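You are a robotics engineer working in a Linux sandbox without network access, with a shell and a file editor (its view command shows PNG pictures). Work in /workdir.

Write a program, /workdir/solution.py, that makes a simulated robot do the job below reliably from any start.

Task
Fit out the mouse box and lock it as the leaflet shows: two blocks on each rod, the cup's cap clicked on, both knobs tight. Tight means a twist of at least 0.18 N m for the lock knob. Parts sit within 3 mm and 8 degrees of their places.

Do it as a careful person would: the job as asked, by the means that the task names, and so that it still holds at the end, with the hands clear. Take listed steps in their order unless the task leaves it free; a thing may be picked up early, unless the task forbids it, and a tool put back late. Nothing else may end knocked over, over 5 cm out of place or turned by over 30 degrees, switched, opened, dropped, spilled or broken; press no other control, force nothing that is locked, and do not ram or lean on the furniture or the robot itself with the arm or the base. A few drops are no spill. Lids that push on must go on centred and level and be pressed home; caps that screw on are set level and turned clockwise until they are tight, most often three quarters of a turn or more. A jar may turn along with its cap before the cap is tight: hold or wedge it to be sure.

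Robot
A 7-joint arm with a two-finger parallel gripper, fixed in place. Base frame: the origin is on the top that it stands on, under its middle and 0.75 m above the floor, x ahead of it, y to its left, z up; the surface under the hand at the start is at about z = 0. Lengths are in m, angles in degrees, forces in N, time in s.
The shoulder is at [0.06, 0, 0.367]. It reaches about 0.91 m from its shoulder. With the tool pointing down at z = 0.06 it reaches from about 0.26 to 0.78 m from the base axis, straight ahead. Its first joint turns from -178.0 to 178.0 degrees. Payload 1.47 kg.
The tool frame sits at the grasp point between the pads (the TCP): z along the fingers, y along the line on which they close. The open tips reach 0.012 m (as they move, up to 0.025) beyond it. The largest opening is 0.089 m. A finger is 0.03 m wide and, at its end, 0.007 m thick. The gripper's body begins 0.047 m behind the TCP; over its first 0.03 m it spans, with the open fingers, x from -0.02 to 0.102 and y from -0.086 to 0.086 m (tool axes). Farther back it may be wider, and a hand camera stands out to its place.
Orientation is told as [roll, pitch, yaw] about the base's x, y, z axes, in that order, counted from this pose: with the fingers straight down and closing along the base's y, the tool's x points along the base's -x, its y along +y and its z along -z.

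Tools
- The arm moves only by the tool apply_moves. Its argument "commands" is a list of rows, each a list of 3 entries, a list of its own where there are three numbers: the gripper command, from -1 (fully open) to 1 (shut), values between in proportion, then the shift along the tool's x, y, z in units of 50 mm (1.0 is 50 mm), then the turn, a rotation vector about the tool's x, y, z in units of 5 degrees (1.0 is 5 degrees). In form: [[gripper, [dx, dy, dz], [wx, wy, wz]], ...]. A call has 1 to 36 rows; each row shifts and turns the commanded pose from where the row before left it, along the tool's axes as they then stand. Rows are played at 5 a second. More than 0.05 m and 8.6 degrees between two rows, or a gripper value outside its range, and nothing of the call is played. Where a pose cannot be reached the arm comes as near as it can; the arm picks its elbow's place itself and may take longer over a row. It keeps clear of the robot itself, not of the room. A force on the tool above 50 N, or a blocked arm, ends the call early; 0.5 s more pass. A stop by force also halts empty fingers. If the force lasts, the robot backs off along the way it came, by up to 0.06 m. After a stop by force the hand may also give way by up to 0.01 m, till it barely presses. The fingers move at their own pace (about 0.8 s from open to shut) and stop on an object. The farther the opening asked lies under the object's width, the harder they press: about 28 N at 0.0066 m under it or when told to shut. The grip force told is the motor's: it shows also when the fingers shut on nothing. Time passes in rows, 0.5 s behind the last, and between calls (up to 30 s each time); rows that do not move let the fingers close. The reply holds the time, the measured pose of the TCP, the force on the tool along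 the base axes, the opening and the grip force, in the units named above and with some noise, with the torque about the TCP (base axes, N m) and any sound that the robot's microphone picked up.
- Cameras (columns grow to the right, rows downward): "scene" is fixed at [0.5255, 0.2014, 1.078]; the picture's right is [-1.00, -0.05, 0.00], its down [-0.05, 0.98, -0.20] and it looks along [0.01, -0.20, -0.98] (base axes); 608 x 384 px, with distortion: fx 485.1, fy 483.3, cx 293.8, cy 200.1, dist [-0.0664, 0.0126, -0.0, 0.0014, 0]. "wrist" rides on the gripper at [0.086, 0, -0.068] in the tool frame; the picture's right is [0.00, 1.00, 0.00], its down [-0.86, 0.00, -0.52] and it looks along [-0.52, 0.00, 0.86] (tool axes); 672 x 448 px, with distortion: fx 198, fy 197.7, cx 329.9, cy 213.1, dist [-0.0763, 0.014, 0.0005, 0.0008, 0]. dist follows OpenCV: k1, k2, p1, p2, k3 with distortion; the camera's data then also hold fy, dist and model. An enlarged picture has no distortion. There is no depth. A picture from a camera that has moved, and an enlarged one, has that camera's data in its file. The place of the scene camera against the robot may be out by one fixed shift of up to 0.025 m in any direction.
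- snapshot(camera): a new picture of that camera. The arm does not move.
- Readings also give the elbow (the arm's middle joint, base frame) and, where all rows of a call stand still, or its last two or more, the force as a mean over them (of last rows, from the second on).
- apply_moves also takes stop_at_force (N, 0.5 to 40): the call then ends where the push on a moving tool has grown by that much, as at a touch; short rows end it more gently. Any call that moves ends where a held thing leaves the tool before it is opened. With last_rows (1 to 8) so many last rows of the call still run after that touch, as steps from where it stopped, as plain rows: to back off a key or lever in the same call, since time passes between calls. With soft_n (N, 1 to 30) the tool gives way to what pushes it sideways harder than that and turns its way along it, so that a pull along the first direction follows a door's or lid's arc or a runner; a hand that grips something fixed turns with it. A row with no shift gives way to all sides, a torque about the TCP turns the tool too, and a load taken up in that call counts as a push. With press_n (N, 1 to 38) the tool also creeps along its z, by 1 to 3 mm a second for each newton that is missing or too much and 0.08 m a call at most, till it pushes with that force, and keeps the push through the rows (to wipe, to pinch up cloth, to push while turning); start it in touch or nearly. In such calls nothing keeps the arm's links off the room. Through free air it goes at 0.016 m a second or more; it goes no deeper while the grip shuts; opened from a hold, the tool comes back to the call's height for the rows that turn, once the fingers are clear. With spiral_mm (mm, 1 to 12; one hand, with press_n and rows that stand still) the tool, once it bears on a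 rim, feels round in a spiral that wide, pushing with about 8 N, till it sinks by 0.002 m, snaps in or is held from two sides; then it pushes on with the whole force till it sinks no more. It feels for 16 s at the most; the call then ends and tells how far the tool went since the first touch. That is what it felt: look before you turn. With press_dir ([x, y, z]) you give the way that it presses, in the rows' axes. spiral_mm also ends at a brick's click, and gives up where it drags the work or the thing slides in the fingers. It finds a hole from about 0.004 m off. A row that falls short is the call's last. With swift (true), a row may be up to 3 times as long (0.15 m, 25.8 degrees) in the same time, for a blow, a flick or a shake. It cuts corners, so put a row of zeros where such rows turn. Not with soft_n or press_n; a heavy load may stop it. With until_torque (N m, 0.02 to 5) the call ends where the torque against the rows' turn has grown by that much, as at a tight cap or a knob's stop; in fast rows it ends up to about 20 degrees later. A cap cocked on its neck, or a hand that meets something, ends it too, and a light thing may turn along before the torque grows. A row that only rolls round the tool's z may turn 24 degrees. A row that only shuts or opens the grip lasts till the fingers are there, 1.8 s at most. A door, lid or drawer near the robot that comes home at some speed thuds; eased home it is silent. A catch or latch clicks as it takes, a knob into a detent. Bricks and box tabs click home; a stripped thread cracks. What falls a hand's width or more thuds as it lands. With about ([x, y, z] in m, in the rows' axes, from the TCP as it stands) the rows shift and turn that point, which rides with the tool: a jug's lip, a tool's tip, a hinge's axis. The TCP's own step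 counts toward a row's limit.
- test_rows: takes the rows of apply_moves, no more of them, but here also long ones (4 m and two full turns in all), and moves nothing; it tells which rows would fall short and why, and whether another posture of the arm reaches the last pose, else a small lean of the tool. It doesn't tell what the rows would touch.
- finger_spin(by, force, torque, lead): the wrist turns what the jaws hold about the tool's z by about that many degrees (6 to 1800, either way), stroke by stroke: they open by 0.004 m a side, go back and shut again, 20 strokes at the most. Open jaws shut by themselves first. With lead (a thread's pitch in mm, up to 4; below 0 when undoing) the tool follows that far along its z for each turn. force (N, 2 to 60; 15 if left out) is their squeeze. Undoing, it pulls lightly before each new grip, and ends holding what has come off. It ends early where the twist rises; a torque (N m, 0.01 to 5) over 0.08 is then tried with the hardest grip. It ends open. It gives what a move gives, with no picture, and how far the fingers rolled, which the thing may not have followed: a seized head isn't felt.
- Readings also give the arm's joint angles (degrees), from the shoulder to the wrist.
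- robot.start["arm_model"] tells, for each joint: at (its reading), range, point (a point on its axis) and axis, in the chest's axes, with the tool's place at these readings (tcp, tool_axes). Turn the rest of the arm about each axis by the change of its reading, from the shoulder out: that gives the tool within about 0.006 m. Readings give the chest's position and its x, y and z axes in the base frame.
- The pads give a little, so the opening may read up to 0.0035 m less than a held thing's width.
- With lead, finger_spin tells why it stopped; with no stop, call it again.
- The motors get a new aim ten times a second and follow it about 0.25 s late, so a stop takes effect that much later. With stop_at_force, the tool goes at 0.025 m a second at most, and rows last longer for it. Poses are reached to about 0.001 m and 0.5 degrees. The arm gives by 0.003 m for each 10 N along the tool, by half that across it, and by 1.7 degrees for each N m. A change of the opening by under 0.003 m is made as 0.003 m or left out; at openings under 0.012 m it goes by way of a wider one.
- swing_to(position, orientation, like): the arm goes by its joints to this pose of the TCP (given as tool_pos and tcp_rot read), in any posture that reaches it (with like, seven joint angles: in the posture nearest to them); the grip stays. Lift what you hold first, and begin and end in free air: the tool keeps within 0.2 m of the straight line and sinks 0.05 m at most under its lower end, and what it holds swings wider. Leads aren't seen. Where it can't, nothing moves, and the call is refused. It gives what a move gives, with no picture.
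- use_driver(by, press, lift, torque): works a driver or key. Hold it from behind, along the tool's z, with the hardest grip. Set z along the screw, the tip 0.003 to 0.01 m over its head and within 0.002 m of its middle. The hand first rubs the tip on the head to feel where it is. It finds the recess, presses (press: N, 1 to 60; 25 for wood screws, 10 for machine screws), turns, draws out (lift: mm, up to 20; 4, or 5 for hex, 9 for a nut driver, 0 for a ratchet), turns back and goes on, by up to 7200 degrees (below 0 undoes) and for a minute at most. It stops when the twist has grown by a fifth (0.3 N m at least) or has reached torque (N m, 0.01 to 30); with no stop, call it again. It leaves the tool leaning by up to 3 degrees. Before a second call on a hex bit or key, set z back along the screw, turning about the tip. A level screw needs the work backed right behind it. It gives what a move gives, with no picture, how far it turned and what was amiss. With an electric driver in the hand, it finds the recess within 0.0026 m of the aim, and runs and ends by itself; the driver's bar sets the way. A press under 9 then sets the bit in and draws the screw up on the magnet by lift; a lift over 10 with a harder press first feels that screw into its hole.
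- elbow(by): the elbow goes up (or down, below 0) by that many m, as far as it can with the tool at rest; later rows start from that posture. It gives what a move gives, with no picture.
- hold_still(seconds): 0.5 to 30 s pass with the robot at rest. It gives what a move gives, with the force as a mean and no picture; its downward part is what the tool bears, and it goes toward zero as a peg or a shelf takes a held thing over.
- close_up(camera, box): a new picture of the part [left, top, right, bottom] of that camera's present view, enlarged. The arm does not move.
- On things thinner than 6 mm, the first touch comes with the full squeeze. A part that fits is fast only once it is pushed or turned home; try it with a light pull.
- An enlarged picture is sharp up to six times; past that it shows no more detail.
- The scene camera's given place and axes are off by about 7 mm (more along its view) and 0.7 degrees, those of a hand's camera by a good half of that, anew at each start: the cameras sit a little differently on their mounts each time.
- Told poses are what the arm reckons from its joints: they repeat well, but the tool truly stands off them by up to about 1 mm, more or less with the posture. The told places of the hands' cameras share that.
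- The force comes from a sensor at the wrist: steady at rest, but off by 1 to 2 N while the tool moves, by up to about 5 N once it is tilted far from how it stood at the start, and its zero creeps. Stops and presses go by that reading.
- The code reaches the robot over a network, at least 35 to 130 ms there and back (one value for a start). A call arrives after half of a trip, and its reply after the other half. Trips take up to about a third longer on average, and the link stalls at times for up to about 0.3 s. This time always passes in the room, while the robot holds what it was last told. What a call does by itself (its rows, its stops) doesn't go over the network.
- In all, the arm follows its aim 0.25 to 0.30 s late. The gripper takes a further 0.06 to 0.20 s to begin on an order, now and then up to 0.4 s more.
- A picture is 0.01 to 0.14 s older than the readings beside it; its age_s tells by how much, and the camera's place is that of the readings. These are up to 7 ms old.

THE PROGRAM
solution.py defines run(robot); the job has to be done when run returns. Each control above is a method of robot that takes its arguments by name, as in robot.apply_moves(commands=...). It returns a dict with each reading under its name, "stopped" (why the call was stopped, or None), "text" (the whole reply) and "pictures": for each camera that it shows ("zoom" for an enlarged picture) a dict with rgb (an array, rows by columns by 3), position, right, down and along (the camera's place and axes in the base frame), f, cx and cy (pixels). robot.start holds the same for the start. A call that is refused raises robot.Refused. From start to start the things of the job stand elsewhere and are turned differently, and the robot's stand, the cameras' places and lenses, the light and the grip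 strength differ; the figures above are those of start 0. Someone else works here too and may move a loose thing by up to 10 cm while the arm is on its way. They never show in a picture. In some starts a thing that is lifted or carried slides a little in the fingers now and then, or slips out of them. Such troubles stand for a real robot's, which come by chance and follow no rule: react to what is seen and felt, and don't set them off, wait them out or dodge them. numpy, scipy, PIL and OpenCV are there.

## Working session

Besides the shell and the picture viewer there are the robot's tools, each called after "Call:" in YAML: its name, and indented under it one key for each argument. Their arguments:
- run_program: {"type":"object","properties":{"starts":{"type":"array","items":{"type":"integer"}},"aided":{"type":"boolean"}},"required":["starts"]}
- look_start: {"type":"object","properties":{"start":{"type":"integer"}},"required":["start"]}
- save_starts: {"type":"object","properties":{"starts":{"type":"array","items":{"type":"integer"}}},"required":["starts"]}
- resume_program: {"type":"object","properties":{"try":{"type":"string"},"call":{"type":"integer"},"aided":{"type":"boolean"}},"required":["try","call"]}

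Start 0 reads:
clock: 0.0
tool_pos: [0.4006, -0.2657, 0.3433]
tcp_rot: [0.0, 0.0, -0.2]
contact_force: [0.0, 0.0, 0.0]
torque: [0.0, 0.0, 0.0]
finger_gap: 0.0888
finger_force: 0.1
joint angles: [-15.2, -8.3, -21.6, 122.6, -3.3, 65.2, 145.0]
elbow: [0.061, -0.0199, 0.664]
chest position: [-0.0, -0.0, 0.3671]
chest axes: [[1.0, -0.0004, 0.0], [0.0004, 1.0, 0.0], [0.0, 0.0, 1.0]]
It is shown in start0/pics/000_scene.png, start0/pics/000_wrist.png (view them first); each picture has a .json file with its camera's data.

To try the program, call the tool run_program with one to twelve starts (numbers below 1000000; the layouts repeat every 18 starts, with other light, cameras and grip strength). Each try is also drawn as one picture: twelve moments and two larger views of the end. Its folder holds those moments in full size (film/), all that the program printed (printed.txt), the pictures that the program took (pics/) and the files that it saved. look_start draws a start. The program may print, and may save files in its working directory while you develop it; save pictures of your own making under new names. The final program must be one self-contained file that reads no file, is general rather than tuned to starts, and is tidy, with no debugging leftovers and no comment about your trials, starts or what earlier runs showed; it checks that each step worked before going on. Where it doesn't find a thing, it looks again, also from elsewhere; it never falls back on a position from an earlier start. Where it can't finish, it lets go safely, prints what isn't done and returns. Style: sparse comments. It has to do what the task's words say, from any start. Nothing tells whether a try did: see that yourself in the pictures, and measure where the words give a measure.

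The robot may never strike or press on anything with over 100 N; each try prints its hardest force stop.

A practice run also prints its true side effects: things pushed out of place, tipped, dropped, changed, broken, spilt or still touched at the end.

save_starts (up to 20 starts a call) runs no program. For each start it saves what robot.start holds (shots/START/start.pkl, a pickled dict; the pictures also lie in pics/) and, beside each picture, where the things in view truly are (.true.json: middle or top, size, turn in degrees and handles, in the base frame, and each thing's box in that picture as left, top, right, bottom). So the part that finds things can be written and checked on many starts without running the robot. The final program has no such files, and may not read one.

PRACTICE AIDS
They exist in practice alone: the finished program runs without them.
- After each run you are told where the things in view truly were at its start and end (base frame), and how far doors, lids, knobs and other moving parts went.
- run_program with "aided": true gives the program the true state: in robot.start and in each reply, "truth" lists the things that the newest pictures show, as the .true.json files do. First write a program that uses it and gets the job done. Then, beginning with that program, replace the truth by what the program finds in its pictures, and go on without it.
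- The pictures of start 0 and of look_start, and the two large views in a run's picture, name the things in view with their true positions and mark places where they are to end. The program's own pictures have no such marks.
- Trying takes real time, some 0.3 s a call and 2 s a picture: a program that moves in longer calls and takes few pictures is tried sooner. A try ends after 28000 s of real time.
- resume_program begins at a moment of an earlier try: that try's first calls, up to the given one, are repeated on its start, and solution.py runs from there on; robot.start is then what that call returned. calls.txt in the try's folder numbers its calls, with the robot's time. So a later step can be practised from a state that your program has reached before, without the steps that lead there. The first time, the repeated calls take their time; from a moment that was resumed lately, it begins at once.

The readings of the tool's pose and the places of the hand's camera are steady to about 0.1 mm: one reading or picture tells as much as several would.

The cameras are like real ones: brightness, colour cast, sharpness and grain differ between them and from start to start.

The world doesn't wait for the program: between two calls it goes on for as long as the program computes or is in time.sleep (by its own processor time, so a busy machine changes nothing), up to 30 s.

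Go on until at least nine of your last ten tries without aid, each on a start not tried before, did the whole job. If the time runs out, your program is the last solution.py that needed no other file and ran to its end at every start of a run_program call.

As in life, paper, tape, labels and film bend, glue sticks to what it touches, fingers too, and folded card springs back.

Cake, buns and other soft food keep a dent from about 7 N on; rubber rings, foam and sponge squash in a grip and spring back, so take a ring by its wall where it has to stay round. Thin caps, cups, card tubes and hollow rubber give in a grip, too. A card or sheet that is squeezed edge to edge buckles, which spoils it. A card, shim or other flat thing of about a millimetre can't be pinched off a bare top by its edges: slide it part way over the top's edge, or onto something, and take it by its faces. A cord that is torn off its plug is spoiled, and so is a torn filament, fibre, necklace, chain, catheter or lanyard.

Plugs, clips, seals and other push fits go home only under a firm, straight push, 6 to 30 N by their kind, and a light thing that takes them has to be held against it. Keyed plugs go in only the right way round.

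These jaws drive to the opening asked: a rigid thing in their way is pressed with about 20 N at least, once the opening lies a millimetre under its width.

```bash
cd /workdir; ls -laR . | head -50; cat start0/pics/*.json; nproc; free -g; python3 -c "import cv2, numpy, scipy; print(cv2.__version__, numpy.__version__, scipy.__version__)"; pip list 2>/dev/null
```

```text
.:
total 16
drwxr-xr-x  4 agent agent 4096 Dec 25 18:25 .
drwxr-xr-x 22 root  root  4096 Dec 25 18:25 ..
drwxr-xr-x  2 agent agent 4096 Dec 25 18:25 pics
drwxr-xr-x  3 agent agent 4096 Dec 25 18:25 start0

./pics:
total 8
drwxr-xr-x 2 agent agent 4096 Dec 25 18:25 .
drwxr-xr-x 4 agent agent 4096 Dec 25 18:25 ..

./start0:
total 12
drwxr-xr-x 3 agent agent 4096 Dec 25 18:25 .
drwxr-xr-x 4 agent agent 4096 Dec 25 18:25 ..
drwxr-xr-x 2 agent agent 4096 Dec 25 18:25 pics

./start0/pics:
total 688
drwxr-xr-x 2 agent agent   4096 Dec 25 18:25 .
drwxr-xr-x 3 agent agent   4096 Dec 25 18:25 ..
-rw-r--r-- 1 agent agent    274 Jan  1  1970 000_scene.json
-rw-r--r-- 1 agent agent 292421 Jan  1  1970 000_scene.png
-rw-r--r-- 1 agent agent    273 Jan  1  1970 000_wrist.json
-rw-r--r-- 1 agent agent 389731 Jan  1  1970 000_wrist.png
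{"position": [0.5255, 0.2014, 1.078], "right": [-0.9988, -0.0491, 0.0], "down": [-0.0481, 0.9785, -0.2006], "along": [0.0099, -0.2003, -0.9797], "f": 485.1, "cx": 293.8, "cy": 200.1, "fy": 483.3, "dist": [-0.0664, 0.0126, -0.0, 0.0014, 0], "model": "radial", "age_s": 0.027}{"position": [0.315, -0.2657, 0.4117], "right": [0.0048, 1.0, 0.0007], "down": [0.8559, -0.0043, 0.5172], "along": [0.5172, -0.0018, -0.8559], "f": 198.0, "cx": 329.9, "cy": 213.1, "fy": 197.7, "dist": [-0.0763, 0.014, 0.0005, 0.0008, 0], "model": "radial", "age_s": 0.018}2
               total        used        free      shared  buff/cache   available
Mem:               3           0           3           0           0           3
Swap:              0           0           0
4.12.0 2.3.5 1.16.1
```

View /workdir/start0/pics/000_scene.png

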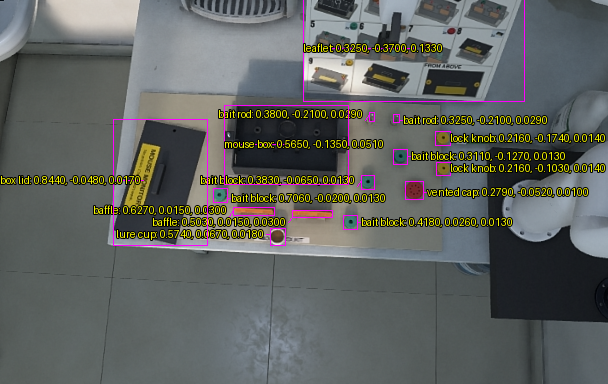

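View /workdir/start0/pics/000_wrist.png

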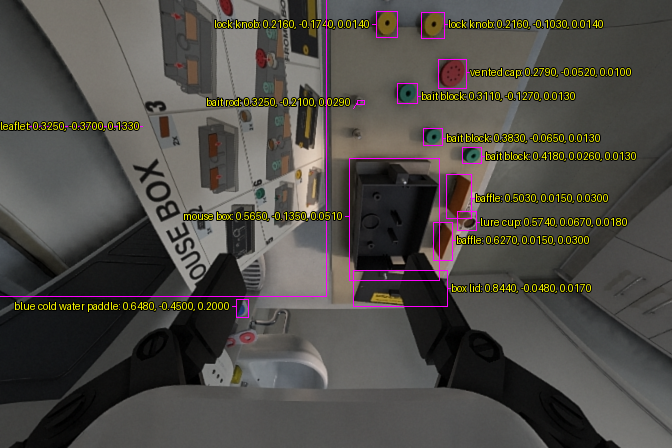

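Call:
save_starts:
  starts: [0,1,2,3,4,5,6,7,8,9,10,11,12,13,14,15,16,17]

```text
shots/0: start.pkl, pics/000_scene.true.json, pics/000_wrist.true.json
shots/1: start.pkl, pics/000_scene.true.json, pics/000_wrist.true.json
shots/2: start.pkl, pics/000_scene.true.json, pics/000_wrist.true.json
shots/3: start.pkl, pics/000_scene.true.json, pics/000_wrist.true.json
shots/4: start.pkl, pics/000_scene.true.json, pics/000_wrist.true.json
shots/5: start.pkl, pics/000_scene.true.json, pics/000_wrist.true.json
shots/6: start.pkl, pics/000_scene.true.json, pics/000_wrist.true.json
shots/7: start.pkl, pics/000_scene.true.json, pics/000_wrist.true.json
shots/8: start.pkl, pics/000_scene.true.json, pics/000_wrist.true.json
shots/9: start.pkl, pics/000_scene.true.json, pics/000_wrist.true.json
shots/10: start.pkl, pics/000_scene.true.json, pics/000_wrist.true.json
shots/11: start.pkl, pics/000_scene.true.json, pics/000_wrist.true.json
shots/12: start.pkl, pics/000_scene.true.json, pics/000_wrist.true.json
shots/13: start.pkl, pics/000_scene.true.json, pics/000_wrist.true.json
shots/14: start.pkl, pics/000_scene.true.json, pics/000_wrist.true.json
shots/15: start.pkl, pics/000_scene.true.json, pics/000_wrist.true.json
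shots/16: start.pkl, pics/000_scene.true.json, pics/000_wrist.true.json
shots/17: start.pkl, pics/000_scene.true.json, pics/000_wrist.true.json
```

Call:
look_start:
  start: 1

```text
clock: 0.0
tool_pos: [0.4627, 0.0116, 0.2576]
tcp_rot: [0.1, 0.0, 0.1]
contact_force: [0.0, 0.0, 0.0]
torque: [0.0, 0.0, 0.0]
finger_gap: 0.0889
finger_force: 0.1
joint angles: [84.9, -38.2, -76.2, 134.4, -42.1, 63.5, -145.9]
elbow: [0.0958, -0.1751, 0.6048]
chest position: [-0.0001, 0.0002, 0.3671]
chest axes: [[1.0, 0.0002, 0.0], [-0.0002, 1.0, 0.0], [0.0, 0.0, 1.0]]
pictures: runs/002_start1/pics/000_scene.png, runs/002_start1/pics/000_wrist.png
```

```bash
cd /workdir; ls shots/0 shots/0/pics; cat shots/0/pics/000_scene.true.json; echo; cat shots/0/pics/000_wrist.true.json; python3 -c "
import pickle
d=pickle.load(open('shots/0/start.pkl','rb'))
for k,v in d.items():
    if k=='pictures':
        for c,p in v.items():
            print(c,{a:(b if a!='rgb' else b.shape) for a,b in p.items()})
    else: print(k,':',v)
"
```

```text
shots/0:
pics
start.pkl

shots/0/pics:
000_scene.json
000_scene.png
000_scene.true.json
000_wrist.json
000_wrist.png
000_wrist.true.json
{"time_s": 0.0, "things": [{"name": "baffle", "centre": [0.627, 0.015, 0.03], "size": [0.084, 0.004, 0.049], "yaw": 180.0, "tilt": 0, "foot_top_z": [0.005, 0.054], "box": [233, 207, 274, 215]}, {"name": "bait rod", "centre": [0.38, -0.21, 0.029], "size": [0.006, 0.006, 0.048], "yaw": 180.0, "tilt": 0, "foot_top_z": [0.005, 0.053], "box": [369, 112, 374, 121]}, {"name": "bait block", "centre": [0.383, -0.065, 0.013], "size": [0.027, 0.027, 0.016], "yaw": -35.0, "tilt": 0, "foot_top_z": [0.005, 0.021], "box": [361, 175, 374, 189]}, {"name": "bait block", "centre": [0.706, -0.02, 0.013], "size": [0.027, 0.027, 0.016], "yaw":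 -45.0, "tilt": 0, "foot_top_z": [0.005, 0.021], "box": [213, 188, 227, 202]}, {"name": "baffle", "centre": [0.503, 0.015, 0.03], "size": [0.084, 0.004, 0.049], "yaw": 180.0, "tilt": 0, "foot_top_z": [0.005, 0.054], "box": [292, 210, 332, 217]}, {"name": "bait rod", "centre": [0.325, -0.21, 0.029], "size": [0.006, 0.006, 0.048], "yaw": 180.0, "tilt": 0, "foot_top_z": [0.005, 0.053], "box": [393, 114, 399, 122]}, {"name": "bait block", "centre": [0.418, 0.026, 0.013], "size": [0.027, 0.027, 0.016], "yaw": 166.0, "tilt": 0, "foot_top_z": [0.005, 0.021], "box": [343, 215, 357, 229]}, {"name": "bait block", "centre": [0.311, -0.127, 0.013], "size": [0.027, 0.027, 0.016], "yaw": 98.0, "tilt": 0, "foot_top_z": [0.005, 0.021], "box": [393, 149, 407, 164]}, {"name": "lure cup", "centre": [0.574, 0.067, 0.018], "size": [0.034, 0.034, 0.026], "yaw": 99.0, "tilt": 0, "foot_top_z": [0.005, 0.031], "box": [270, 228, 285, 245]}, {"name": "box lid", "centre": [0.844, -0.048, 0.017], "size": [0.264, 0.144, 0.024], "yaw": 80.0, "tilt": 0, "foot_top_z": [0.005, 0.029], "box": [113, 119, 207, 245]}, {"name": "lock knob", "centre": [0.216, -0.174, 0.014], "size": [0.027, 0.027, 0.017], "yaw": -108.0, "tilt": 0, "foot_top_z": [0.005, 0.022], "box": [435, 131, 450, 145]}, {"name": "lock knob", "centre": [0.216, -0.103, 0.014], "size": [0.027, 0.027, 0.017], "yaw": 19.0, "tilt": 0, "foot_top_z": [0.005, 0.022], "box": [436, 162, 450, 175]}, {"name": "vented cap", "centre": [0.279, -0.052, 0.01], "size": [0.04, 0.04, 0.01], "yaw": -100.0, "tilt": 0, "foot_top_z": [0.005, 0.015], "box": [405, 181, 423, 199]}, {"name": "leaflet", "centre": [0.325, -0.37, 0.133], "size": [0.42, 0.193, 0.265], "yaw": 180.0, "tilt": 0, "foot_top_z": [0.0, 0.265], "box": [303, -5, 524, 101]}, {"name": "blue cold water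 paddle", "centre": [0.648, -0.45, 0.2], "handles": [[0.648, -0.433, 0.198]], "moves": "turns", "axis": [-1.0, 0.04, 0.0], "pivot": [0.646, -0.48, 0.208], "now": -0.0, "shut_open": [0.0, 20.0]}, {"name": "mouse box", "centre": [0.565, -0.135, 0.051], "size": [0.27, 0.15, 0.092], "yaw": 180.0, "tilt": 0, "foot_top_z": [0.005, 0.097], "box": [224, 105, 348, 184]}]}
{"time_s": 0.0, "things": [{"name": "baffle", "centre": [0.627, 0.015, 0.03], "size": [0.084, 0.004, 0.049], "yaw": 180.0, "tilt": 0, "foot_top_z": [0.005, 0.054], "box": [433, 222, 452, 260]}, {"name": "bait rod", "centre": [0.38, -0.21, 0.029], "size": [0.006, 0.006, 0.048], "yaw": 180.0, "tilt": 0, "foot_top_z": [0.005, 0.053]}, {"name": "bait block", "centre": [0.383, -0.065, 0.013], "size": [0.027, 0.027, 0.016], "yaw": -35.0, "tilt": 0, "foot_top_z": [0.005, 0.021], "box": [423, 128, 442, 145]}, {"name": "bait block", "centre": [0.706, -0.02, 0.013], "size": [0.027, 0.027, 0.016], "yaw": -45.0, "tilt": 0, "foot_top_z": [0.005, 0.021]}, {"name": "baffle", "centre": [0.503, 0.015, 0.03], "size": [0.084, 0.004, 0.049], "yaw": 180.0, "tilt": 0, "foot_top_z": [0.005, 0.054], "box": [446, 174, 471, 218]}, {"name": "bait rod", "centre": [0.325, -0.21, 0.029], "size": [0.006, 0.006, 0.048], "yaw": 180.0, "tilt": 0, "foot_top_z": [0.005, 0.053], "box": [357, 100, 364, 104]}, {"name": "bait block", "centre": [0.418, 0.026, 0.013], "size": [0.027, 0.027, 0.016], "yaw": 166.0, "tilt": 0, "foot_top_z": [0.005, 0.021], "box": [462, 147, 481, 163]}, {"name": "bait block", "centre": [0.311, -0.127, 0.013], "size": [0.027, 0.027, 0.016], "yaw": 98.0, "tilt": 0, "foot_top_z": [0.005, 0.021], "box": [397, 83, 417, 103]}, {"name": "lure cup", "centre": [0.574, 0.067, 0.018], "size": [0.034, 0.034, 0.026], "yaw": 99.0, "tilt":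 0, "foot_top_z": [0.005, 0.031], "box": [457, 211, 476, 230]}, {"name": "box lid", "centre": [0.844, -0.048, 0.017], "size": [0.264, 0.144, 0.024], "yaw": 80.0, "tilt": 0, "foot_top_z": [0.005, 0.029], "box": [353, 270, 447, 306]}, {"name": "lock knob", "centre": [0.216, -0.174, 0.014], "size": [0.027, 0.027, 0.017], "yaw": -108.0, "tilt": 0, "foot_top_z": [0.005, 0.022], "box": [376, 11, 397, 37]}, {"name": "lock knob", "centre": [0.216, -0.103, 0.014], "size": [0.027, 0.027, 0.017], "yaw": 19.0, "tilt": 0, "foot_top_z": [0.005, 0.022], "box": [421, 12, 444, 38]}, {"name": "vented cap", "centre": [0.279, -0.052, 0.01], "size": [0.04, 0.04, 0.01], "yaw": -100.0, "tilt": 0, "foot_top_z": [0.005, 0.015], "box": [438, 59, 466, 88]}, {"name": "leaflet", "centre": [0.325, -0.37, 0.133], "size": [0.42, 0.193, 0.265], "yaw": 180.0, "tilt": 0, "foot_top_z": [0.0, 0.265], "box": [-11, -39, 326, 296]}, {"name": "blue cold water paddle", "centre": [0.648, -0.45, 0.2], "handles": [[0.648, -0.433, 0.198]], "moves": "turns", "axis": [-1.0, 0.04, 0.0], "pivot": [0.646, -0.48, 0.208], "now": -0.0, "shut_open": [0.0, 20.0], "box": [236, 299, 248, 317]}, {"name": "mouse box", "centre": [0.565, -0.135, 0.051], "size": [0.27, 0.15, 0.092], "yaw": 180.0, "tilt": 0, "foot_top_z": [0.005, 0.097], "box": [349, 158, 439, 280]}]}stopped : None
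text : clock: 0.0
tool_pos: [0.4006, -0.2657, 0.3433]
tcp_rot: [0.0, 0.0, -0.2]
contact_force: [0.0, 0.0, 0.0]
torque: [0.0, 0.0, 0.0]
finger_gap: 0.0888
finger_force: 0.1
joint angles: [-15.2, -8.3, -21.6, 122.6, -3.3, 65.2, 145.0]
elbow: [0.061, -0.0199, 0.664]
chest position: [-0.0, -0.0, 0.3671]
chest axes: [[1.0, -0.0004, 0.0], [0.0004, 1.0, 0.0], [0.0, 0.0, 1.0]]
clock : 0.0
tool_pos : [0.4006, -0.2657, 0.3433]
tcp_rot : [0.0, 0.0, -0.2]
contact_force : [0.0, 0.0, 0.0]
torque : [0.0, 0.0, 0.0]
finger_gap : 0.0888
finger_force : 0.1
joint angles : [-15.2, -8.3, -21.6, 122.6, -3.3, 65.2, 145.0]
elbow : [0.061, -0.0199, 0.664]
chest position : [-0.0, -0.0, 0.3671]
chest axes : [[1.0, -0.0004, 0.0], [0.0004, 1.0, 0.0], [0.0, 0.0, 1.0]]
scene {'position': array([0.5255, 0.2014, 1.078 ]), 'right': array([-0.9988, -0.0491,  0.    ]), 'down': array([-0.0481,  0.9785, -0.2006]), 'along': array([ 0.0099, -0.2003, -0.9797]), 'f': 485.1, 'cx': 293.8, 'cy': 200.1, 'fy': 483.3, 'dist': array([-0.0664,  0.0126, -0.    ,  0.0014,  0.    ]), 'model': 'radial', 'age_s': 0.027, 'rgb': (384, 608, 3)}
wrist {'position': array([ 0.315 , -0.2657,  0.4117]), 'right': array([4.8e-03, 1.0e+00, 7.0e-04]), 'down': array([ 0.8559, -0.0043,  0.5172]), 'along': array([ 0.5172, -0.0018, -0.8559]), 'f': 198.0, 'cx': 329.9, 'cy': 213.1, 'fy': 197.7, 'dist': array([-0.0763,  0.014 ,  0.0005,  0.0008,  0.    ]), 'model': 'radial', 'age_s': 0.018, 'rgb': (448, 672, 3)}
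arm_model : {'at': [-15.24, -8.26, -21.57, 122.59, -3.34, 65.19, 144.97], 'range': [[-175.0, 175.0], [-116.0, 118.0], [-175.0, 175.0], [-3.0, 181.0], [-175.0, 175.0], [-95.0, 178.0], [-175.0, 175.0]], 'point': [[0.06, 0.0, 0.0], [0.06, 0.0, 0.0], [0.0194, 0.0111, 0.29], [0.0609, -0.0203, 0.297], [0.3388, -0.2219, 0.2232], [0.3388, -0.2219, 0.2232], [0.4009, -0.2656, 0.1261]], 'axis': [[0.0, 0.0, 1.0], [0.2629, 0.9648, 0.0], [-0.1385, 0.0378, 0.9896], [0.5956, 0.8016, 0.0528], [0.7413, -0.5231, -0.4205], [0.5766, 0.8171, 0.0], [-0.0007, 0.0005, -1.0]], 'slides': [False, False, False, False, False, False, False], 'tcp': [0.4007, -0.2656, -0.0237], 'tool_axes': [[-1.0, 0.0031, 0.0008], [0.0031, 1.0, 0.0005], [-0.0007, 0.0005, -1.0]]}
```

View /workdir/runs/002_start1/pics/000_scene.png

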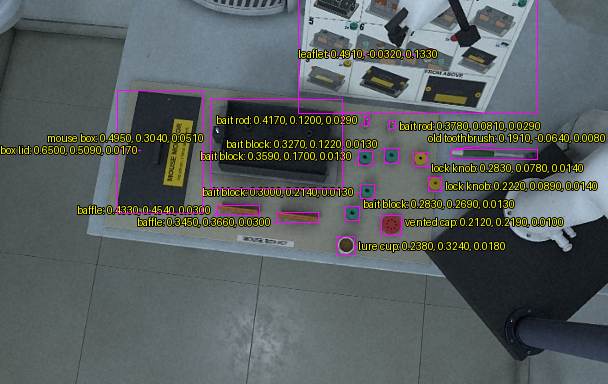

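View /workdir/runs/002_start1/pics/000_wrist.png

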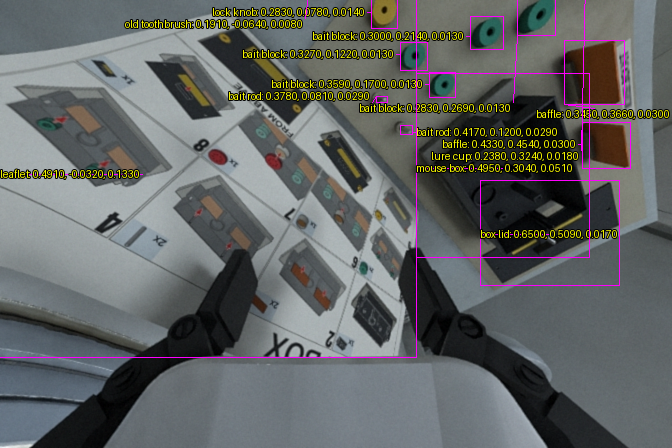

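```bash
cd /workdir; mkdir -p dev/out; cat > dev/sheet.py <<'E'
import pickle, numpy as np, cv2, json
ims=[]
for s in range(18):
    d=pickle.load(open(f'shots/{s}/start.pkl','rb'))
    im=d['pictures']['scene']['rgb'][:,:,::-1].copy()
    cv2.putText(im,str(s),(10,370),0,1,(0,255,255),2)
    ims.append(im)
    t=json.load(open(f'shots/{s}/pics/000_scene.true.json'))
    print(s,d['tool_pos'],d['tcp_rot'],d['pictures']['scene']['position'])
    for th in sorted(t['things'],key=lambda x:x['name']):
        print('   ',th['name'],th['centre'],th.get('size'),th.get('yaw'))
for k in range(2):
    a=ims[9*k:9*k+9]
    cv2.imwrite(f'dev/out/sheet{k}.png',np.vstack([np.hstack(a[3*i:3*i+3]) for i in range(3)]))
E
python3 dev/sheet.py
```

```text
0 [0.4006, -0.2657, 0.3433] [0.0, 0.0, -0.2] [0.5255 0.2014 1.078 ]
    baffle [0.627, 0.015, 0.03] [0.084, 0.004, 0.049] 180.0
    baffle [0.503, 0.015, 0.03] [0.084, 0.004, 0.049] 180.0
    bait block [0.383, -0.065, 0.013] [0.027, 0.027, 0.016] -35.0
    bait block [0.706, -0.02, 0.013] [0.027, 0.027, 0.016] -45.0
    bait block [0.418, 0.026, 0.013] [0.027, 0.027, 0.016] 166.0
    bait block [0.311, -0.127, 0.013] [0.027, 0.027, 0.016] 98.0
    bait rod [0.38, -0.21, 0.029] [0.006, 0.006, 0.048] 180.0
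    bait rod [0.325, -0.21, 0.029] [0.006, 0.006, 0.048] 180.0
    blue cold water paddle [0.648, -0.45, 0.2] None None
    box lid [0.844, -0.048, 0.017] [0.264, 0.144, 0.024] 80.0
    leaflet [0.325, -0.37, 0.133] [0.42, 0.193, 0.265] 180.0
    lock knob [0.216, -0.174, 0.014] [0.027, 0.027, 0.017] -108.0
    lock knob [0.216, -0.103, 0.014] [0.027, 0.027, 0.017] 19.0
    lure cup [0.574, 0.067, 0.018] [0.034, 0.034, 0.026] 99.0
    mouse box [0.565, -0.135, 0.051] [0.27, 0.15, 0.092] 180.0
    vented cap [0.279, -0.052, 0.01] [0.04, 0.04, 0.01] -100.0
1 [0.4627, 0.0116, 0.2576] [0.1, 0.0, 0.1] [0.2319 0.4624 1.0442]
    baffle [0.433, 0.454, 0.03] [0.084, 0.004, 0.049] -135.0
    baffle [0.345, 0.366, 0.03] [0.084, 0.004, 0.049] -135.0
    bait block [0.359, 0.17, 0.013] [0.027, 0.027, 0.016] -153.0
    bait block [0.283, 0.269, 0.013] [0.027, 0.027, 0.016] 38.0
    bait block [0.327, 0.122, 0.013] [0.027, 0.027, 0.016] -135.0
    bait block [0.3, 0.214, 0.013] [0.027, 0.027, 0.016] 172.0
    bait rod [0.417, 0.12, 0.029] [0.006, 0.006, 0.048] -135.0
    bait rod [0.378, 0.081, 0.029] [0.006, 0.006, 0.048] -135.0
    box lid [0.65, 0.509, 0.017] [0.264, 0.144, 0.024] -45.0
    leaflet [0.491, -0.032, 0.133] [0.42, 0.193, 0.265] -135.0
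    lock knob [0.283, 0.078, 0.014] [0.027, 0.027, 0.017] -135.0
    lock knob [0.222, 0.089, 0.014] [0.027, 0.027, 0.017] -77.0
    lure cup [0.238, 0.324, 0.018] [0.034, 0.034, 0.026] -14.0
    mouse box [0.495, 0.304, 0.051] [0.27, 0.15, 0.092] -135.0
    old toothbrush [0.191, -0.064, 0.008] [0.19, 0.015, 0.017] -131.0
    vented cap [0.212, 0.219, 0.01] [0.04, 0.04, 0.01] -135.0
2 [0.374, 0.2718, 0.2702] [0.0, 0.0, 0.0] [0.2739 0.696  1.0178]
    baffle [0.397, 0.419, 0.03] [0.084, 0.004, 0.049] -135.0
    baffle [0.31, 0.331, 0.03] [0.084, 0.004, 0.049] -135.0
    bait block [0.326, 0.134, 0.013] [0.027, 0.027, 0.016] 113.0
    bait block [0.247, 0.141, 0.013] [0.027, 0.027, 0.016] 81.0
    bait block [0.307, 0.074, 0.013] [0.027, 0.027, 0.016] -157.0
    bait block [0.273, 0.246, 0.013] [0.027, 0.027, 0.016] 71.0
    bait rod [0.382, 0.085, 0.029] [0.006, 0.006, 0.048] -135.0
    bait rod [0.343, 0.046, 0.029] [0.006, 0.006, 0.048] -135.0
    box lid [0.674, 0.463, 0.017] [0.264, 0.144, 0.024] -48.0
    leaflet [0.456, -0.067, 0.133] [0.42, 0.193, 0.265] -135.0
    lock knob [0.241, 0.021, 0.014] [0.027, 0.027, 0.017] -91.0
    lock knob [0.206, 0.062, 0.014] [0.027, 0.027, 0.017] -3.0
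    lure cup [0.304, 0.397, 0.018] [0.034, 0.034, 0.026] -175.0
    mouse box [0.46, 0.269, 0.051] [0.27, 0.15, 0.092] -135.0
    mouse box kit board [0.428, 0.301, 0.01] [0.7, 0.34, 0.019] -135.0
    vented cap [0.177, 0.184, 0.01] [0.04, 0.04, 0.01] -135.0
3 [0.3927, 0.1373, 0.3641] [0.0, 0.0, -0.1] [-0.0942  0.4685  1.332 ]
    baffle [0.433, 0.454, 0.03] [0.084, 0.004, 0.049] -135.0
    baffle [0.345, 0.366, 0.03] [0.084, 0.004, 0.049] -135.0
    bait block [0.267, 0.27, 0.013] [0.027, 0.027, 0.016] -78.0
    bait block [0.329, 0.234, 0.013] [0.027, 0.027, 0.016] 51.0
    bait block [0.347, 0.158, 0.013] [0.027, 0.027, 0.016] -73.0
    bait block [0.233, 0.314, 0.013] [0.027, 0.027, 0.016] -62.0
    blue cold water paddle [0.776, 0.14, 0.2] None None
    box lid [0.65, 0.509, 0.017] [0.264, 0.144, 0.024] -45.0
    leaflet [0.491, -0.032, 0.133] [0.42, 0.193, 0.265] -135.0
    lock knob [0.304, 0.052, 0.014] [0.027, 0.027, 0.017] -17.0
    lock knob [0.253, 0.14, 0.014] [0.027, 0.027, 0.017] 91.0
    lure cup [0.272, 0.361, 0.018] [0.034, 0.034, 0.026] -27.0
    mouse box [0.495, 0.304, 0.051] [0.27, 0.15, 0.092] -135.0
    mouse box kit board [0.463, 0.336, 0.01] [0.7, 0.34, 0.019] -135.0
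    vented cap [0.212, 0.219, 0.01] [0.04, 0.04, 0.01] -135.0
4 [0.3398, 0.4057, 0.2839] [0.0, 0.0, 0.0] [0.6877 1.0517 0.7139]
    baffle [0.433, 0.454, 0.03] [0.084, 0.004, 0.049] -135.0
    baffle [0.345, 0.366, 0.03] [0.084, 0.004, 0.049] -135.0
    bait block [0.316, 0.193, 0.013] [0.027, 0.027, 0.016] -140.0
    bait block [0.414, 0.497, 0.013] [0.027, 0.027, 0.016] -159.0
    bait block [0.35, 0.152, 0.013] [0.027, 0.027, 0.016] 137.0
    bait block [0.368, 0.438, 0.013] [0.027, 0.027, 0.016] 107.0
    bait rod [0.417, 0.12, 0.029] [0.006, 0.006, 0.048] -135.0
    bait rod [0.378, 0.081, 0.029] [0.006, 0.006, 0.048] -135.0
    box lid [0.65, 0.509, 0.017] [0.264, 0.144, 0.024] -45.0
    lock knob [0.286, 0.045, 0.014] [0.027, 0.027, 0.017] 78.0
    lock knob [0.239, 0.122, 0.014] [0.027, 0.027, 0.017] -135.0
    lure cup [0.25, 0.313, 0.018] [0.034, 0.034, 0.026] -135.0
    mouse box [0.495, 0.304, 0.051] [0.27, 0.15, 0.092] -135.0
    mouse box kit board [0.463, 0.336, 0.01] [0.7, 0.34, 0.019] -135.0
    vented cap [0.212, 0.219, 0.01] [0.04, 0.04, 0.01] -135.0
5 [0.2819, 0.2695, 0.3103] [0.0, 0.0, 0.0] [0.3082 0.5769 1.0634]
    baffle [0.433, 0.454, 0.03] [0.084, 0.004, 0.049] -135.0
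    baffle [0.345, 0.366, 0.03] [0.084, 0.004, 0.049] -135.0
    bait block [0.378, 0.186, 0.013] [0.027, 0.027, 0.016] -9.0
    bait block [0.234, 0.296, 0.013] [0.027, 0.027, 0.016] 177.0
    bait block [0.327, 0.122, 0.013] [0.027, 0.027, 0.016] -135.0
    bait block [0.298, 0.17, 0.013] [0.027, 0.027, 0.016] -77.0
    bait rod [0.417, 0.12, 0.029] [0.006, 0.006, 0.048] -135.0
    bait rod [0.378, 0.081, 0.029] [0.006, 0.006, 0.048] -135.0
    box lid [0.678, 0.477, 0.017] [0.264, 0.144, 0.024] -44.0
    leaflet [0.491, -0.032, 0.133] [0.42, 0.193, 0.265] -135.0
    lock knob [0.269, 0.038, 0.014] [0.027, 0.027, 0.017] -95.0
    lock knob [0.239, 0.122, 0.014] [0.027, 0.027, 0.017] -135.0
    lure cup [0.269, 0.254, 0.018] [0.034, 0.034, 0.026] -115.0
    mouse box [0.495, 0.304, 0.051] [0.27, 0.15, 0.092] -135.0
    mouse box kit board [0.463, 0.336, 0.01] [0.7, 0.34, 0.019] -135.0
    vented cap [0.222, 0.191, 0.01] [0.04, 0.04, 0.01] -58.0
6 [0.3072, 0.282, 0.3354] [-0.1, 0.0, -0.1] [0.4236 0.3203 1.4054]
    baffle [0.627, 0.015, 0.03] [0.084, 0.004, 0.049] 180.0
    baffle [0.503, 0.015, 0.03] [0.084, 0.004, 0.049] 180.0
    bait block [0.38, -0.145, 0.013] [0.027, 0.027, 0.016] 180.0
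    bait block [0.703, 0.024, 0.013] [0.027, 0.027, 0.016] 13.0
    bait block [0.333, 0.069, 0.013] [0.027, 0.027, 0.016] 19.0
    bait block [0.318, -0.083, 0.013] [0.027, 0.027, 0.016] 180.0
    bait rod [0.38, -0.21, 0.029] [0.006, 0.006, 0.048] 180.0
    bait rod [0.325, -0.21, 0.029] [0.006, 0.006, 0.048] 180.0
    box lid [0.82, -0.1, 0.017] [0.264, 0.144, 0.024] -90.0
    lock knob [0.266, -0.169, 0.014] [0.027, 0.027, 0.017] 124.0
    lock knob [0.255, -0.083, 0.014] [0.027, 0.027, 0.017] 180.0
    lure cup [0.544, 0.063, 0.018] [0.034, 0.034, 0.026] 37.0
    vented cap [0.305, 0.005, 0.01] [0.04, 0.04, 0.01] 180.0
7 [0.492, 0.2077, 0.256] [0.0, 0.0, 0.0] [0.7176 0.2065 1.0356]
    baffle [0.627, 0.015, 0.03] [0.084, 0.004, 0.049] 180.0
    baffle [0.503, 0.015, 0.03] [0.084, 0.004, 0.049] 180.0
    bait block [0.396, -0.083, 0.013] [0.027, 0.027, 0.016] 129.0
    bait block [0.478, -0.019, 0.013] [0.027, 0.027, 0.016] 79.0
    bait block [0.318, -0.145, 0.013] [0.027, 0.027, 0.016] 180.0
    bait block [0.355, 0.028, 0.013] [0.027, 0.027, 0.016] -128.0
    bait rod [0.38, -0.21, 0.029] [0.006, 0.006, 0.048] 180.0
    bait rod [0.325, -0.21, 0.029] [0.006, 0.006, 0.048] 180.0
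    box lid [0.82, -0.1, 0.017] [0.264, 0.144, 0.024] -90.0
    lock knob [0.25, -0.132, 0.014] [0.027, 0.027, 0.017] -168.0
    lock knob [0.255, -0.083, 0.014] [0.027, 0.027, 0.017] 180.0
    lure cup [0.517, 0.056, 0.018] [0.034, 0.034, 0.026] -52.0
    mouse box [0.565, -0.135, 0.051] [0.27, 0.15, 0.092] 180.0
    mouse box kit board [0.565, -0.09, 0.01] [0.7, 0.34, 0.019] 180.0
    vented cap [0.295, -0.027, 0.01] [0.04, 0.04, 0.01] -86.0
8 [0.4583, -0.0675, 0.32] [0.0, 0.0, 0.1] [0.3187 0.6184 1.0011]
    baffle [0.433, 0.454, 0.03] [0.084, 0.004, 0.049] -135.0
    baffle [0.345, 0.366, 0.03] [0.084, 0.004, 0.049] -135.0
    bait block [0.208, 0.286, 0.013] [0.027, 0.027, 0.016] 117.0
    bait block [0.349, 0.186, 0.013] [0.027, 0.027, 0.016] -21.0
    bait block [0.327, 0.122, 0.013] [0.027, 0.027, 0.016] -135.0
    bait block [0.269, 0.204, 0.013] [0.027, 0.027, 0.016] -17.0
    bait rod [0.417, 0.12, 0.029] [0.006, 0.006, 0.048] -135.0
    bait rod [0.378, 0.081, 0.029] [0.006, 0.006, 0.048] -135.0
    blue cold water paddle [0.776, 0.14, 0.2] None None
    box lid [0.65, 0.509, 0.017] [0.264, 0.144, 0.024] -45.0
    grey and yellow cloth [0.704, -0.105, 0.011] None None
    leaflet [0.491, -0.032, 0.133] [0.42, 0.193, 0.265] -135.0
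    lock knob [0.308, 0.069, 0.014] [0.027, 0.027, 0.017] -102.0
    lock knob [0.26, 0.109, 0.014] [0.027, 0.027, 0.017] 122.0
    lure cup [0.26, 0.311, 0.018] [0.034, 0.034, 0.026] -29.0
    vented cap [0.212, 0.219, 0.01] [0.04, 0.04, 0.01] -135.0
9 [0.4247, 0.0374, 0.3486] [0.0, -0.1, 0.0] [0.335  0.7272 1.0503]
    baffle [0.433, 0.454, 0.03] [0.084, 0.004, 0.049] -135.0
    baffle [0.345, 0.366, 0.03] [0.084, 0.004, 0.049] -135.0
    bait block [0.387, 0.159, 0.013] [0.027, 0.027, 0.016] -127.0
    bait block [0.223, 0.31, 0.013] [0.027, 0.027, 0.016] 39.0
    bait block [0.322, 0.132, 0.013] [0.027, 0.027, 0.016] -168.0
    bait block [0.284, 0.166, 0.013] [0.027, 0.027, 0.016] -135.0
    bait rod [0.417, 0.12, 0.029] [0.006, 0.006, 0.048] -135.0
    blue cold water paddle [0.776, 0.14, 0.2] None None
    box lid [0.662, 0.546, 0.017] [0.264, 0.144, 0.024] -50.0
    leaflet [0.491, -0.032, 0.133] [0.42, 0.193, 0.265] -135.0
    lock knob [0.281, 0.042, 0.014] [0.027, 0.027, 0.017] -37.0
    lock knob [0.239, 0.122, 0.014] [0.027, 0.027, 0.017] -135.0
    lure cup [0.284, 0.245, 0.018] [0.034, 0.034, 0.026] 138.0
    old toothbrush [0.191, -0.064, 0.008] [0.19, 0.015, 0.017] -131.0
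    spray bottle trigger [0.087, -0.168, 0.225] None None
    vented cap [0.212, 0.219, 0.01] [0.04, 0.04, 0.01] -135.0
10 [0.0915, 0.3573, 0.3485] [-0.1, 0.0, 0.0] [0.1271 0.415  1.0779]
    baffle [0.433, 0.454, 0.03] [0.084, 0.004, 0.049] -135.0
    baffle [0.345, 0.366, 0.03] [0.084, 0.004, 0.049] -135.0
    bait block [0.368, 0.435, 0.013] [0.027, 0.027, 0.016] -148.0
    bait block [0.267, 0.363, 0.013] [0.027, 0.027, 0.016] 92.0
    bait block [0.293, 0.158, 0.013] [0.027, 0.027, 0.016] -171.0
    bait block [0.245, 0.307, 0.013] [0.027, 0.027, 0.016] -83.0
    bait rod [0.378, 0.081, 0.029] [0.006, 0.006, 0.048] -135.0
    box lid [0.67, 0.537, 0.017] [0.264, 0.144, 0.024] -40.0
    lock knob [0.273, 0.066, 0.014] [0.027, 0.027, 0.017] -58.0
    lock knob [0.239, 0.122, 0.014] [0.027, 0.027, 0.017] -135.0
    lure cup [0.285, 0.248, 0.018] [0.034, 0.034, 0.026] 144.0
    vented cap [0.237, 0.2, 0.01] [0.04, 0.04, 0.01] 5.0
11 [0.4465, 0.1326, 0.3549] [0.1, 0.0, -0.1] [0.2201 0.6793 1.0115]
    baffle [0.433, 0.454, 0.03] [0.084, 0.004, 0.049] -135.0
    baffle [0.345, 0.366, 0.03] [0.084, 0.004, 0.049] -135.0
    bait block [0.311, 0.296, 0.013] [0.027, 0.027, 0.016] 129.0
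    bait block [0.257, 0.263, 0.013] [0.027, 0.027, 0.016] 134.0
    bait block [0.289, 0.226, 0.013] [0.027, 0.027, 0.016] 77.0
    bait block [0.316, 0.145, 0.013] [0.027, 0.027, 0.016] -50.0
    bait rod [0.417, 0.12, 0.029] [0.006, 0.006, 0.048] -135.0
    bait rod [0.378, 0.081, 0.029] [0.006, 0.006, 0.048] -135.0
    blue cold water paddle [0.776, 0.14, 0.2] None None
    box lid [0.65, 0.509, 0.017] [0.264, 0.144, 0.024] -45.0
    leaflet [0.491, -0.032, 0.133] [0.42, 0.193, 0.265] -135.0
    lock knob [0.316, 0.076, 0.014] [0.027, 0.027, 0.017] -47.0
    lock knob [0.21, 0.083, 0.012] [0.027, 0.027, 0.017] 159.0
    lure cup [0.353, 0.436, 0.018] [0.034, 0.034, 0.026] 119.0
    mouse box [0.495, 0.304, 0.051] [0.27, 0.15, 0.092] -135.0
    vented cap [0.223, 0.201, 0.01] [0.04, 0.04, 0.01] -56.0
12 [0.5233, 0.0227, 0.3338] [0.1, 0.0, 0.0] [0.2478 0.5637 1.0103]
    baffle [0.397, 0.419, 0.03] [0.084, 0.004, 0.049] -135.0
    baffle [0.31, 0.331, 0.03] [0.084, 0.004, 0.049] -135.0
    bait block [0.332, 0.397, 0.013] [0.027, 0.027, 0.016] -24.0
    bait block [0.301, 0.255, 0.013] [0.027, 0.027, 0.016] -43.0
    bait block [0.236, 0.177, 0.013] [0.027, 0.027, 0.016] 39.0
    bait block [0.348, 0.132, 0.013] [0.027, 0.027, 0.016] 33.0
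    bait rod [0.382, 0.085, 0.029] [0.006, 0.006, 0.048] -135.0
    bait rod [0.343, 0.046, 0.029] [0.006, 0.006, 0.048] -135.0
    blue cold water paddle [0.741, 0.105, 0.2] None None
    box lid [0.615, 0.474, 0.017] [0.264, 0.144, 0.024] -45.0
    leaflet [0.456, -0.067, 0.133] [0.42, 0.193, 0.265] -135.0
    lock knob [0.299, 0.057, 0.014] [0.027, 0.027, 0.017] -125.0
    lock knob [0.269, 0.098, 0.014] [0.027, 0.027, 0.017] 74.0
    lure cup [0.204, 0.277, 0.018] [0.034, 0.034, 0.026] -90.0
    red hot water paddle [0.816, 0.175, 0.2] None None
    vented cap [0.234, 0.03, 0.01] [0.04, 0.04, 0.01] 68.0
13 [0.4288, 0.3162, 0.264] [0.0, 0.0, 0.0] [0.5584 1.1113 0.6289]
    baffle [0.397, 0.419, 0.03] [0.084, 0.004, 0.049] -135.0
    baffle [0.31, 0.331, 0.03] [0.084, 0.004, 0.049] -135.0
    bait block [0.31, 0.117, 0.013] [0.027, 0.027, 0.016] -152.0
    bait block [0.175, 0.26, 0.013] [0.027, 0.027, 0.016] 1.0
    bait block [0.296, 0.17, 0.013] [0.027, 0.027, 0.016] -136.0
    bait block [0.28, 0.361, 0.013] [0.027, 0.027, 0.016] -167.0
    bait rod [0.382, 0.085, 0.029] [0.006, 0.006, 0.048] -135.0
    bait rod [0.343, 0.046, 0.029] [0.006, 0.006, 0.048] -135.0
    blue cold water paddle [0.741, 0.105, 0.2] None None
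    box lid [0.615, 0.474, 0.017] [0.264, 0.144, 0.024] -45.0
    lock knob [0.26, 0.103, 0.014] [0.027, 0.027, 0.017] -43.0
    lock knob [0.189, 0.069, 0.014] [0.027, 0.027, 0.017] -72.0
    lure cup [0.255, 0.204, 0.018] [0.034, 0.034, 0.026] -9.0
    mouse box [0.46, 0.269, 0.051] [0.27, 0.15, 0.092] -135.0
    mouse box kit board [0.428, 0.301, 0.01] [0.7, 0.34, 0.019] -135.0
    vented cap [0.203, 0.161, 0.01] [0.04, 0.04, 0.01] -155.0
14 [0.4309, 0.3151, 0.2984] [0.0, 0.1, -0.1] [0.436  0.1989 1.0719]
    baffle [0.627, 0.015, 0.03] [0.084, 0.004, 0.049] 180.0
    baffle [0.503, 0.015, 0.03] [0.084, 0.004, 0.049] 180.0
    bait block [0.386, -0.107, 0.013] [0.027, 0.027, 0.016] -116.0
    bait block [0.43, -0.016, 0.013] [0.027, 0.027, 0.016] -129.0
    bait block [0.318, -0.145, 0.013] [0.027, 0.027, 0.016] 180.0
    bait block [0.57, 0.069, 0.013] [0.027, 0.027, 0.016] 8.0
    bait rod [0.38, -0.21, 0.029] [0.006, 0.006, 0.048] 180.0
    bait rod [0.325, -0.21, 0.029] [0.006, 0.006, 0.048] 180.0
    box lid [0.82, -0.1, 0.017] [0.264, 0.144, 0.024] -90.0
    lock knob [0.27, -0.172, 0.014] [0.027, 0.027, 0.017] 100.0
    lock knob [0.205, -0.123, 0.012] [0.027, 0.027, 0.017] -9.0
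    lure cup [0.465, 0.054, 0.018] [0.034, 0.034, 0.026] 116.0
    vented cap [0.298, -0.029, 0.01] [0.04, 0.04, 0.01] 110.0
15 [0.252, 0.2639, 0.2612] [0.0, -0.1, 0.1] [0.361  0.6022 1.0507]
    baffle [0.433, 0.454, 0.03] [0.084, 0.004, 0.049] -135.0
    baffle [0.345, 0.366, 0.03] [0.084, 0.004, 0.049] -135.0
    bait block [0.223, 0.318, 0.013] [0.027, 0.027, 0.016] -97.0
    bait block [0.38, 0.16, 0.013] [0.027, 0.027, 0.016] -74.0
    bait block [0.342, 0.12, 0.013] [0.027, 0.027, 0.016] -171.0
    bait block [0.327, 0.201, 0.013] [0.027, 0.027, 0.016] -153.0
    bait rod [0.417, 0.12, 0.029] [0.006, 0.006, 0.048] -135.0
    bait rod [0.378, 0.081, 0.029] [0.006, 0.006, 0.048] -135.0
    box lid [0.65, 0.509, 0.017] [0.264, 0.144, 0.024] -45.0
    lock knob [0.247, 0.047, 0.012] [0.027, 0.027, 0.017] -138.0
    lock knob [0.243, 0.133, 0.014] [0.027, 0.027, 0.017] 169.0
    lure cup [0.291, 0.253, 0.018] [0.034, 0.034, 0.026] 27.0
    mouse box [0.495, 0.304, 0.051] [0.27, 0.15, 0.092] -135.0
    mouse box kit board [0.463, 0.336, 0.01] [0.7, 0.34, 0.019] -135.0
    old toothbrush [0.191, -0.064, 0.008] [0.19, 0.015, 0.017] -131.0
    vented cap [0.212, 0.219, 0.01] [0.04, 0.04, 0.01] -135.0
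16 [0.4568, 0.0736, 0.3296] [0.0, 0.0, 0.0] [0.255  0.5587 1.0716]
    baffle [0.433, 0.454, 0.03] [0.084, 0.004, 0.049] -135.0
    baffle [0.345, 0.366, 0.03] [0.084, 0.004, 0.049] -135.0
    bait block [0.355, 0.194, 0.013] [0.027, 0.027, 0.016] -83.0
    bait block [0.3, 0.305, 0.013] [0.027, 0.027, 0.016] -154.0
    bait block [0.345, 0.434, 0.013] [0.027, 0.027, 0.016] -41.0
    bait block [0.279, 0.195, 0.013] [0.027, 0.027, 0.016] 43.0
    blue cold water paddle [0.776, 0.14, 0.2] None None
    box lid [0.65, 0.509, 0.017] [0.264, 0.144, 0.024] -45.0
    leaflet [0.491, -0.032, 0.133] [0.42, 0.193, 0.265] -135.0
    lock knob [0.301, 0.07, 0.014] [0.027, 0.027, 0.017] 40.0
    lock knob [0.205, 0.089, 0.012] [0.027, 0.027, 0.017] 71.0
    lure cup [0.411, 0.496, 0.018] [0.034, 0.034, 0.026] 51.0
    mouse box [0.495, 0.304, 0.051] [0.27, 0.15, 0.092] -135.0
    mouse box kit board [0.463, 0.336, 0.01] [0.7, 0.34, 0.019] -135.0
    old toothbrush [0.191, -0.064, 0.008] [0.19, 0.015, 0.017] -131.0
    vented cap [0.24, 0.148, 0.01] [0.04, 0.04, 0.01] 42.0
17 [0.3643, 0.1453, 0.2981] [-0.1, 0.1, 0.0] [0.7956 0.3702 1.3636]
    baffle [0.627, 0.015, 0.03] [0.084, 0.004, 0.049] 180.0
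    baffle [0.503, 0.015, 0.03] [0.084, 0.004, 0.049] 180.0
    bait block [0.379, -0.041, 0.013] [0.027, 0.027, 0.016] -91.0
    bait block [0.323, -0.117, 0.013] [0.027, 0.027, 0.016] -73.0
    bait block [0.332, 0.058, 0.013] [0.027, 0.027, 0.016] -158.0
    bait block [0.533, 0.062, 0.013] [0.027, 0.027, 0.016] -97.0
    bait rod [0.38, -0.21, 0.029] [0.006, 0.006, 0.048] 180.0
    bait rod [0.325, -0.21, 0.029] [0.006, 0.006, 0.048] 180.0
    box lid [0.82, -0.1, 0.017] [0.264, 0.144, 0.024] -90.0
    lock knob [0.228, -0.154, 0.014] [0.027, 0.027, 0.017] -78.0
    lock knob [0.204, -0.082, 0.012] [0.027, 0.027, 0.017] 87.0
    lure cup [0.38, 0.005, 0.018] [0.034, 0.034, 0.026] 180.0
    mouse box [0.565, -0.135, 0.051] [0.27, 0.15, 0.092] 180.0
    mouse box kit board [0.565, -0.09, 0.01] [0.7, 0.34, 0.019] 180.0
    vented cap [0.271, -0.041, 0.01] [0.04, 0.04, 0.01] -92.0
```

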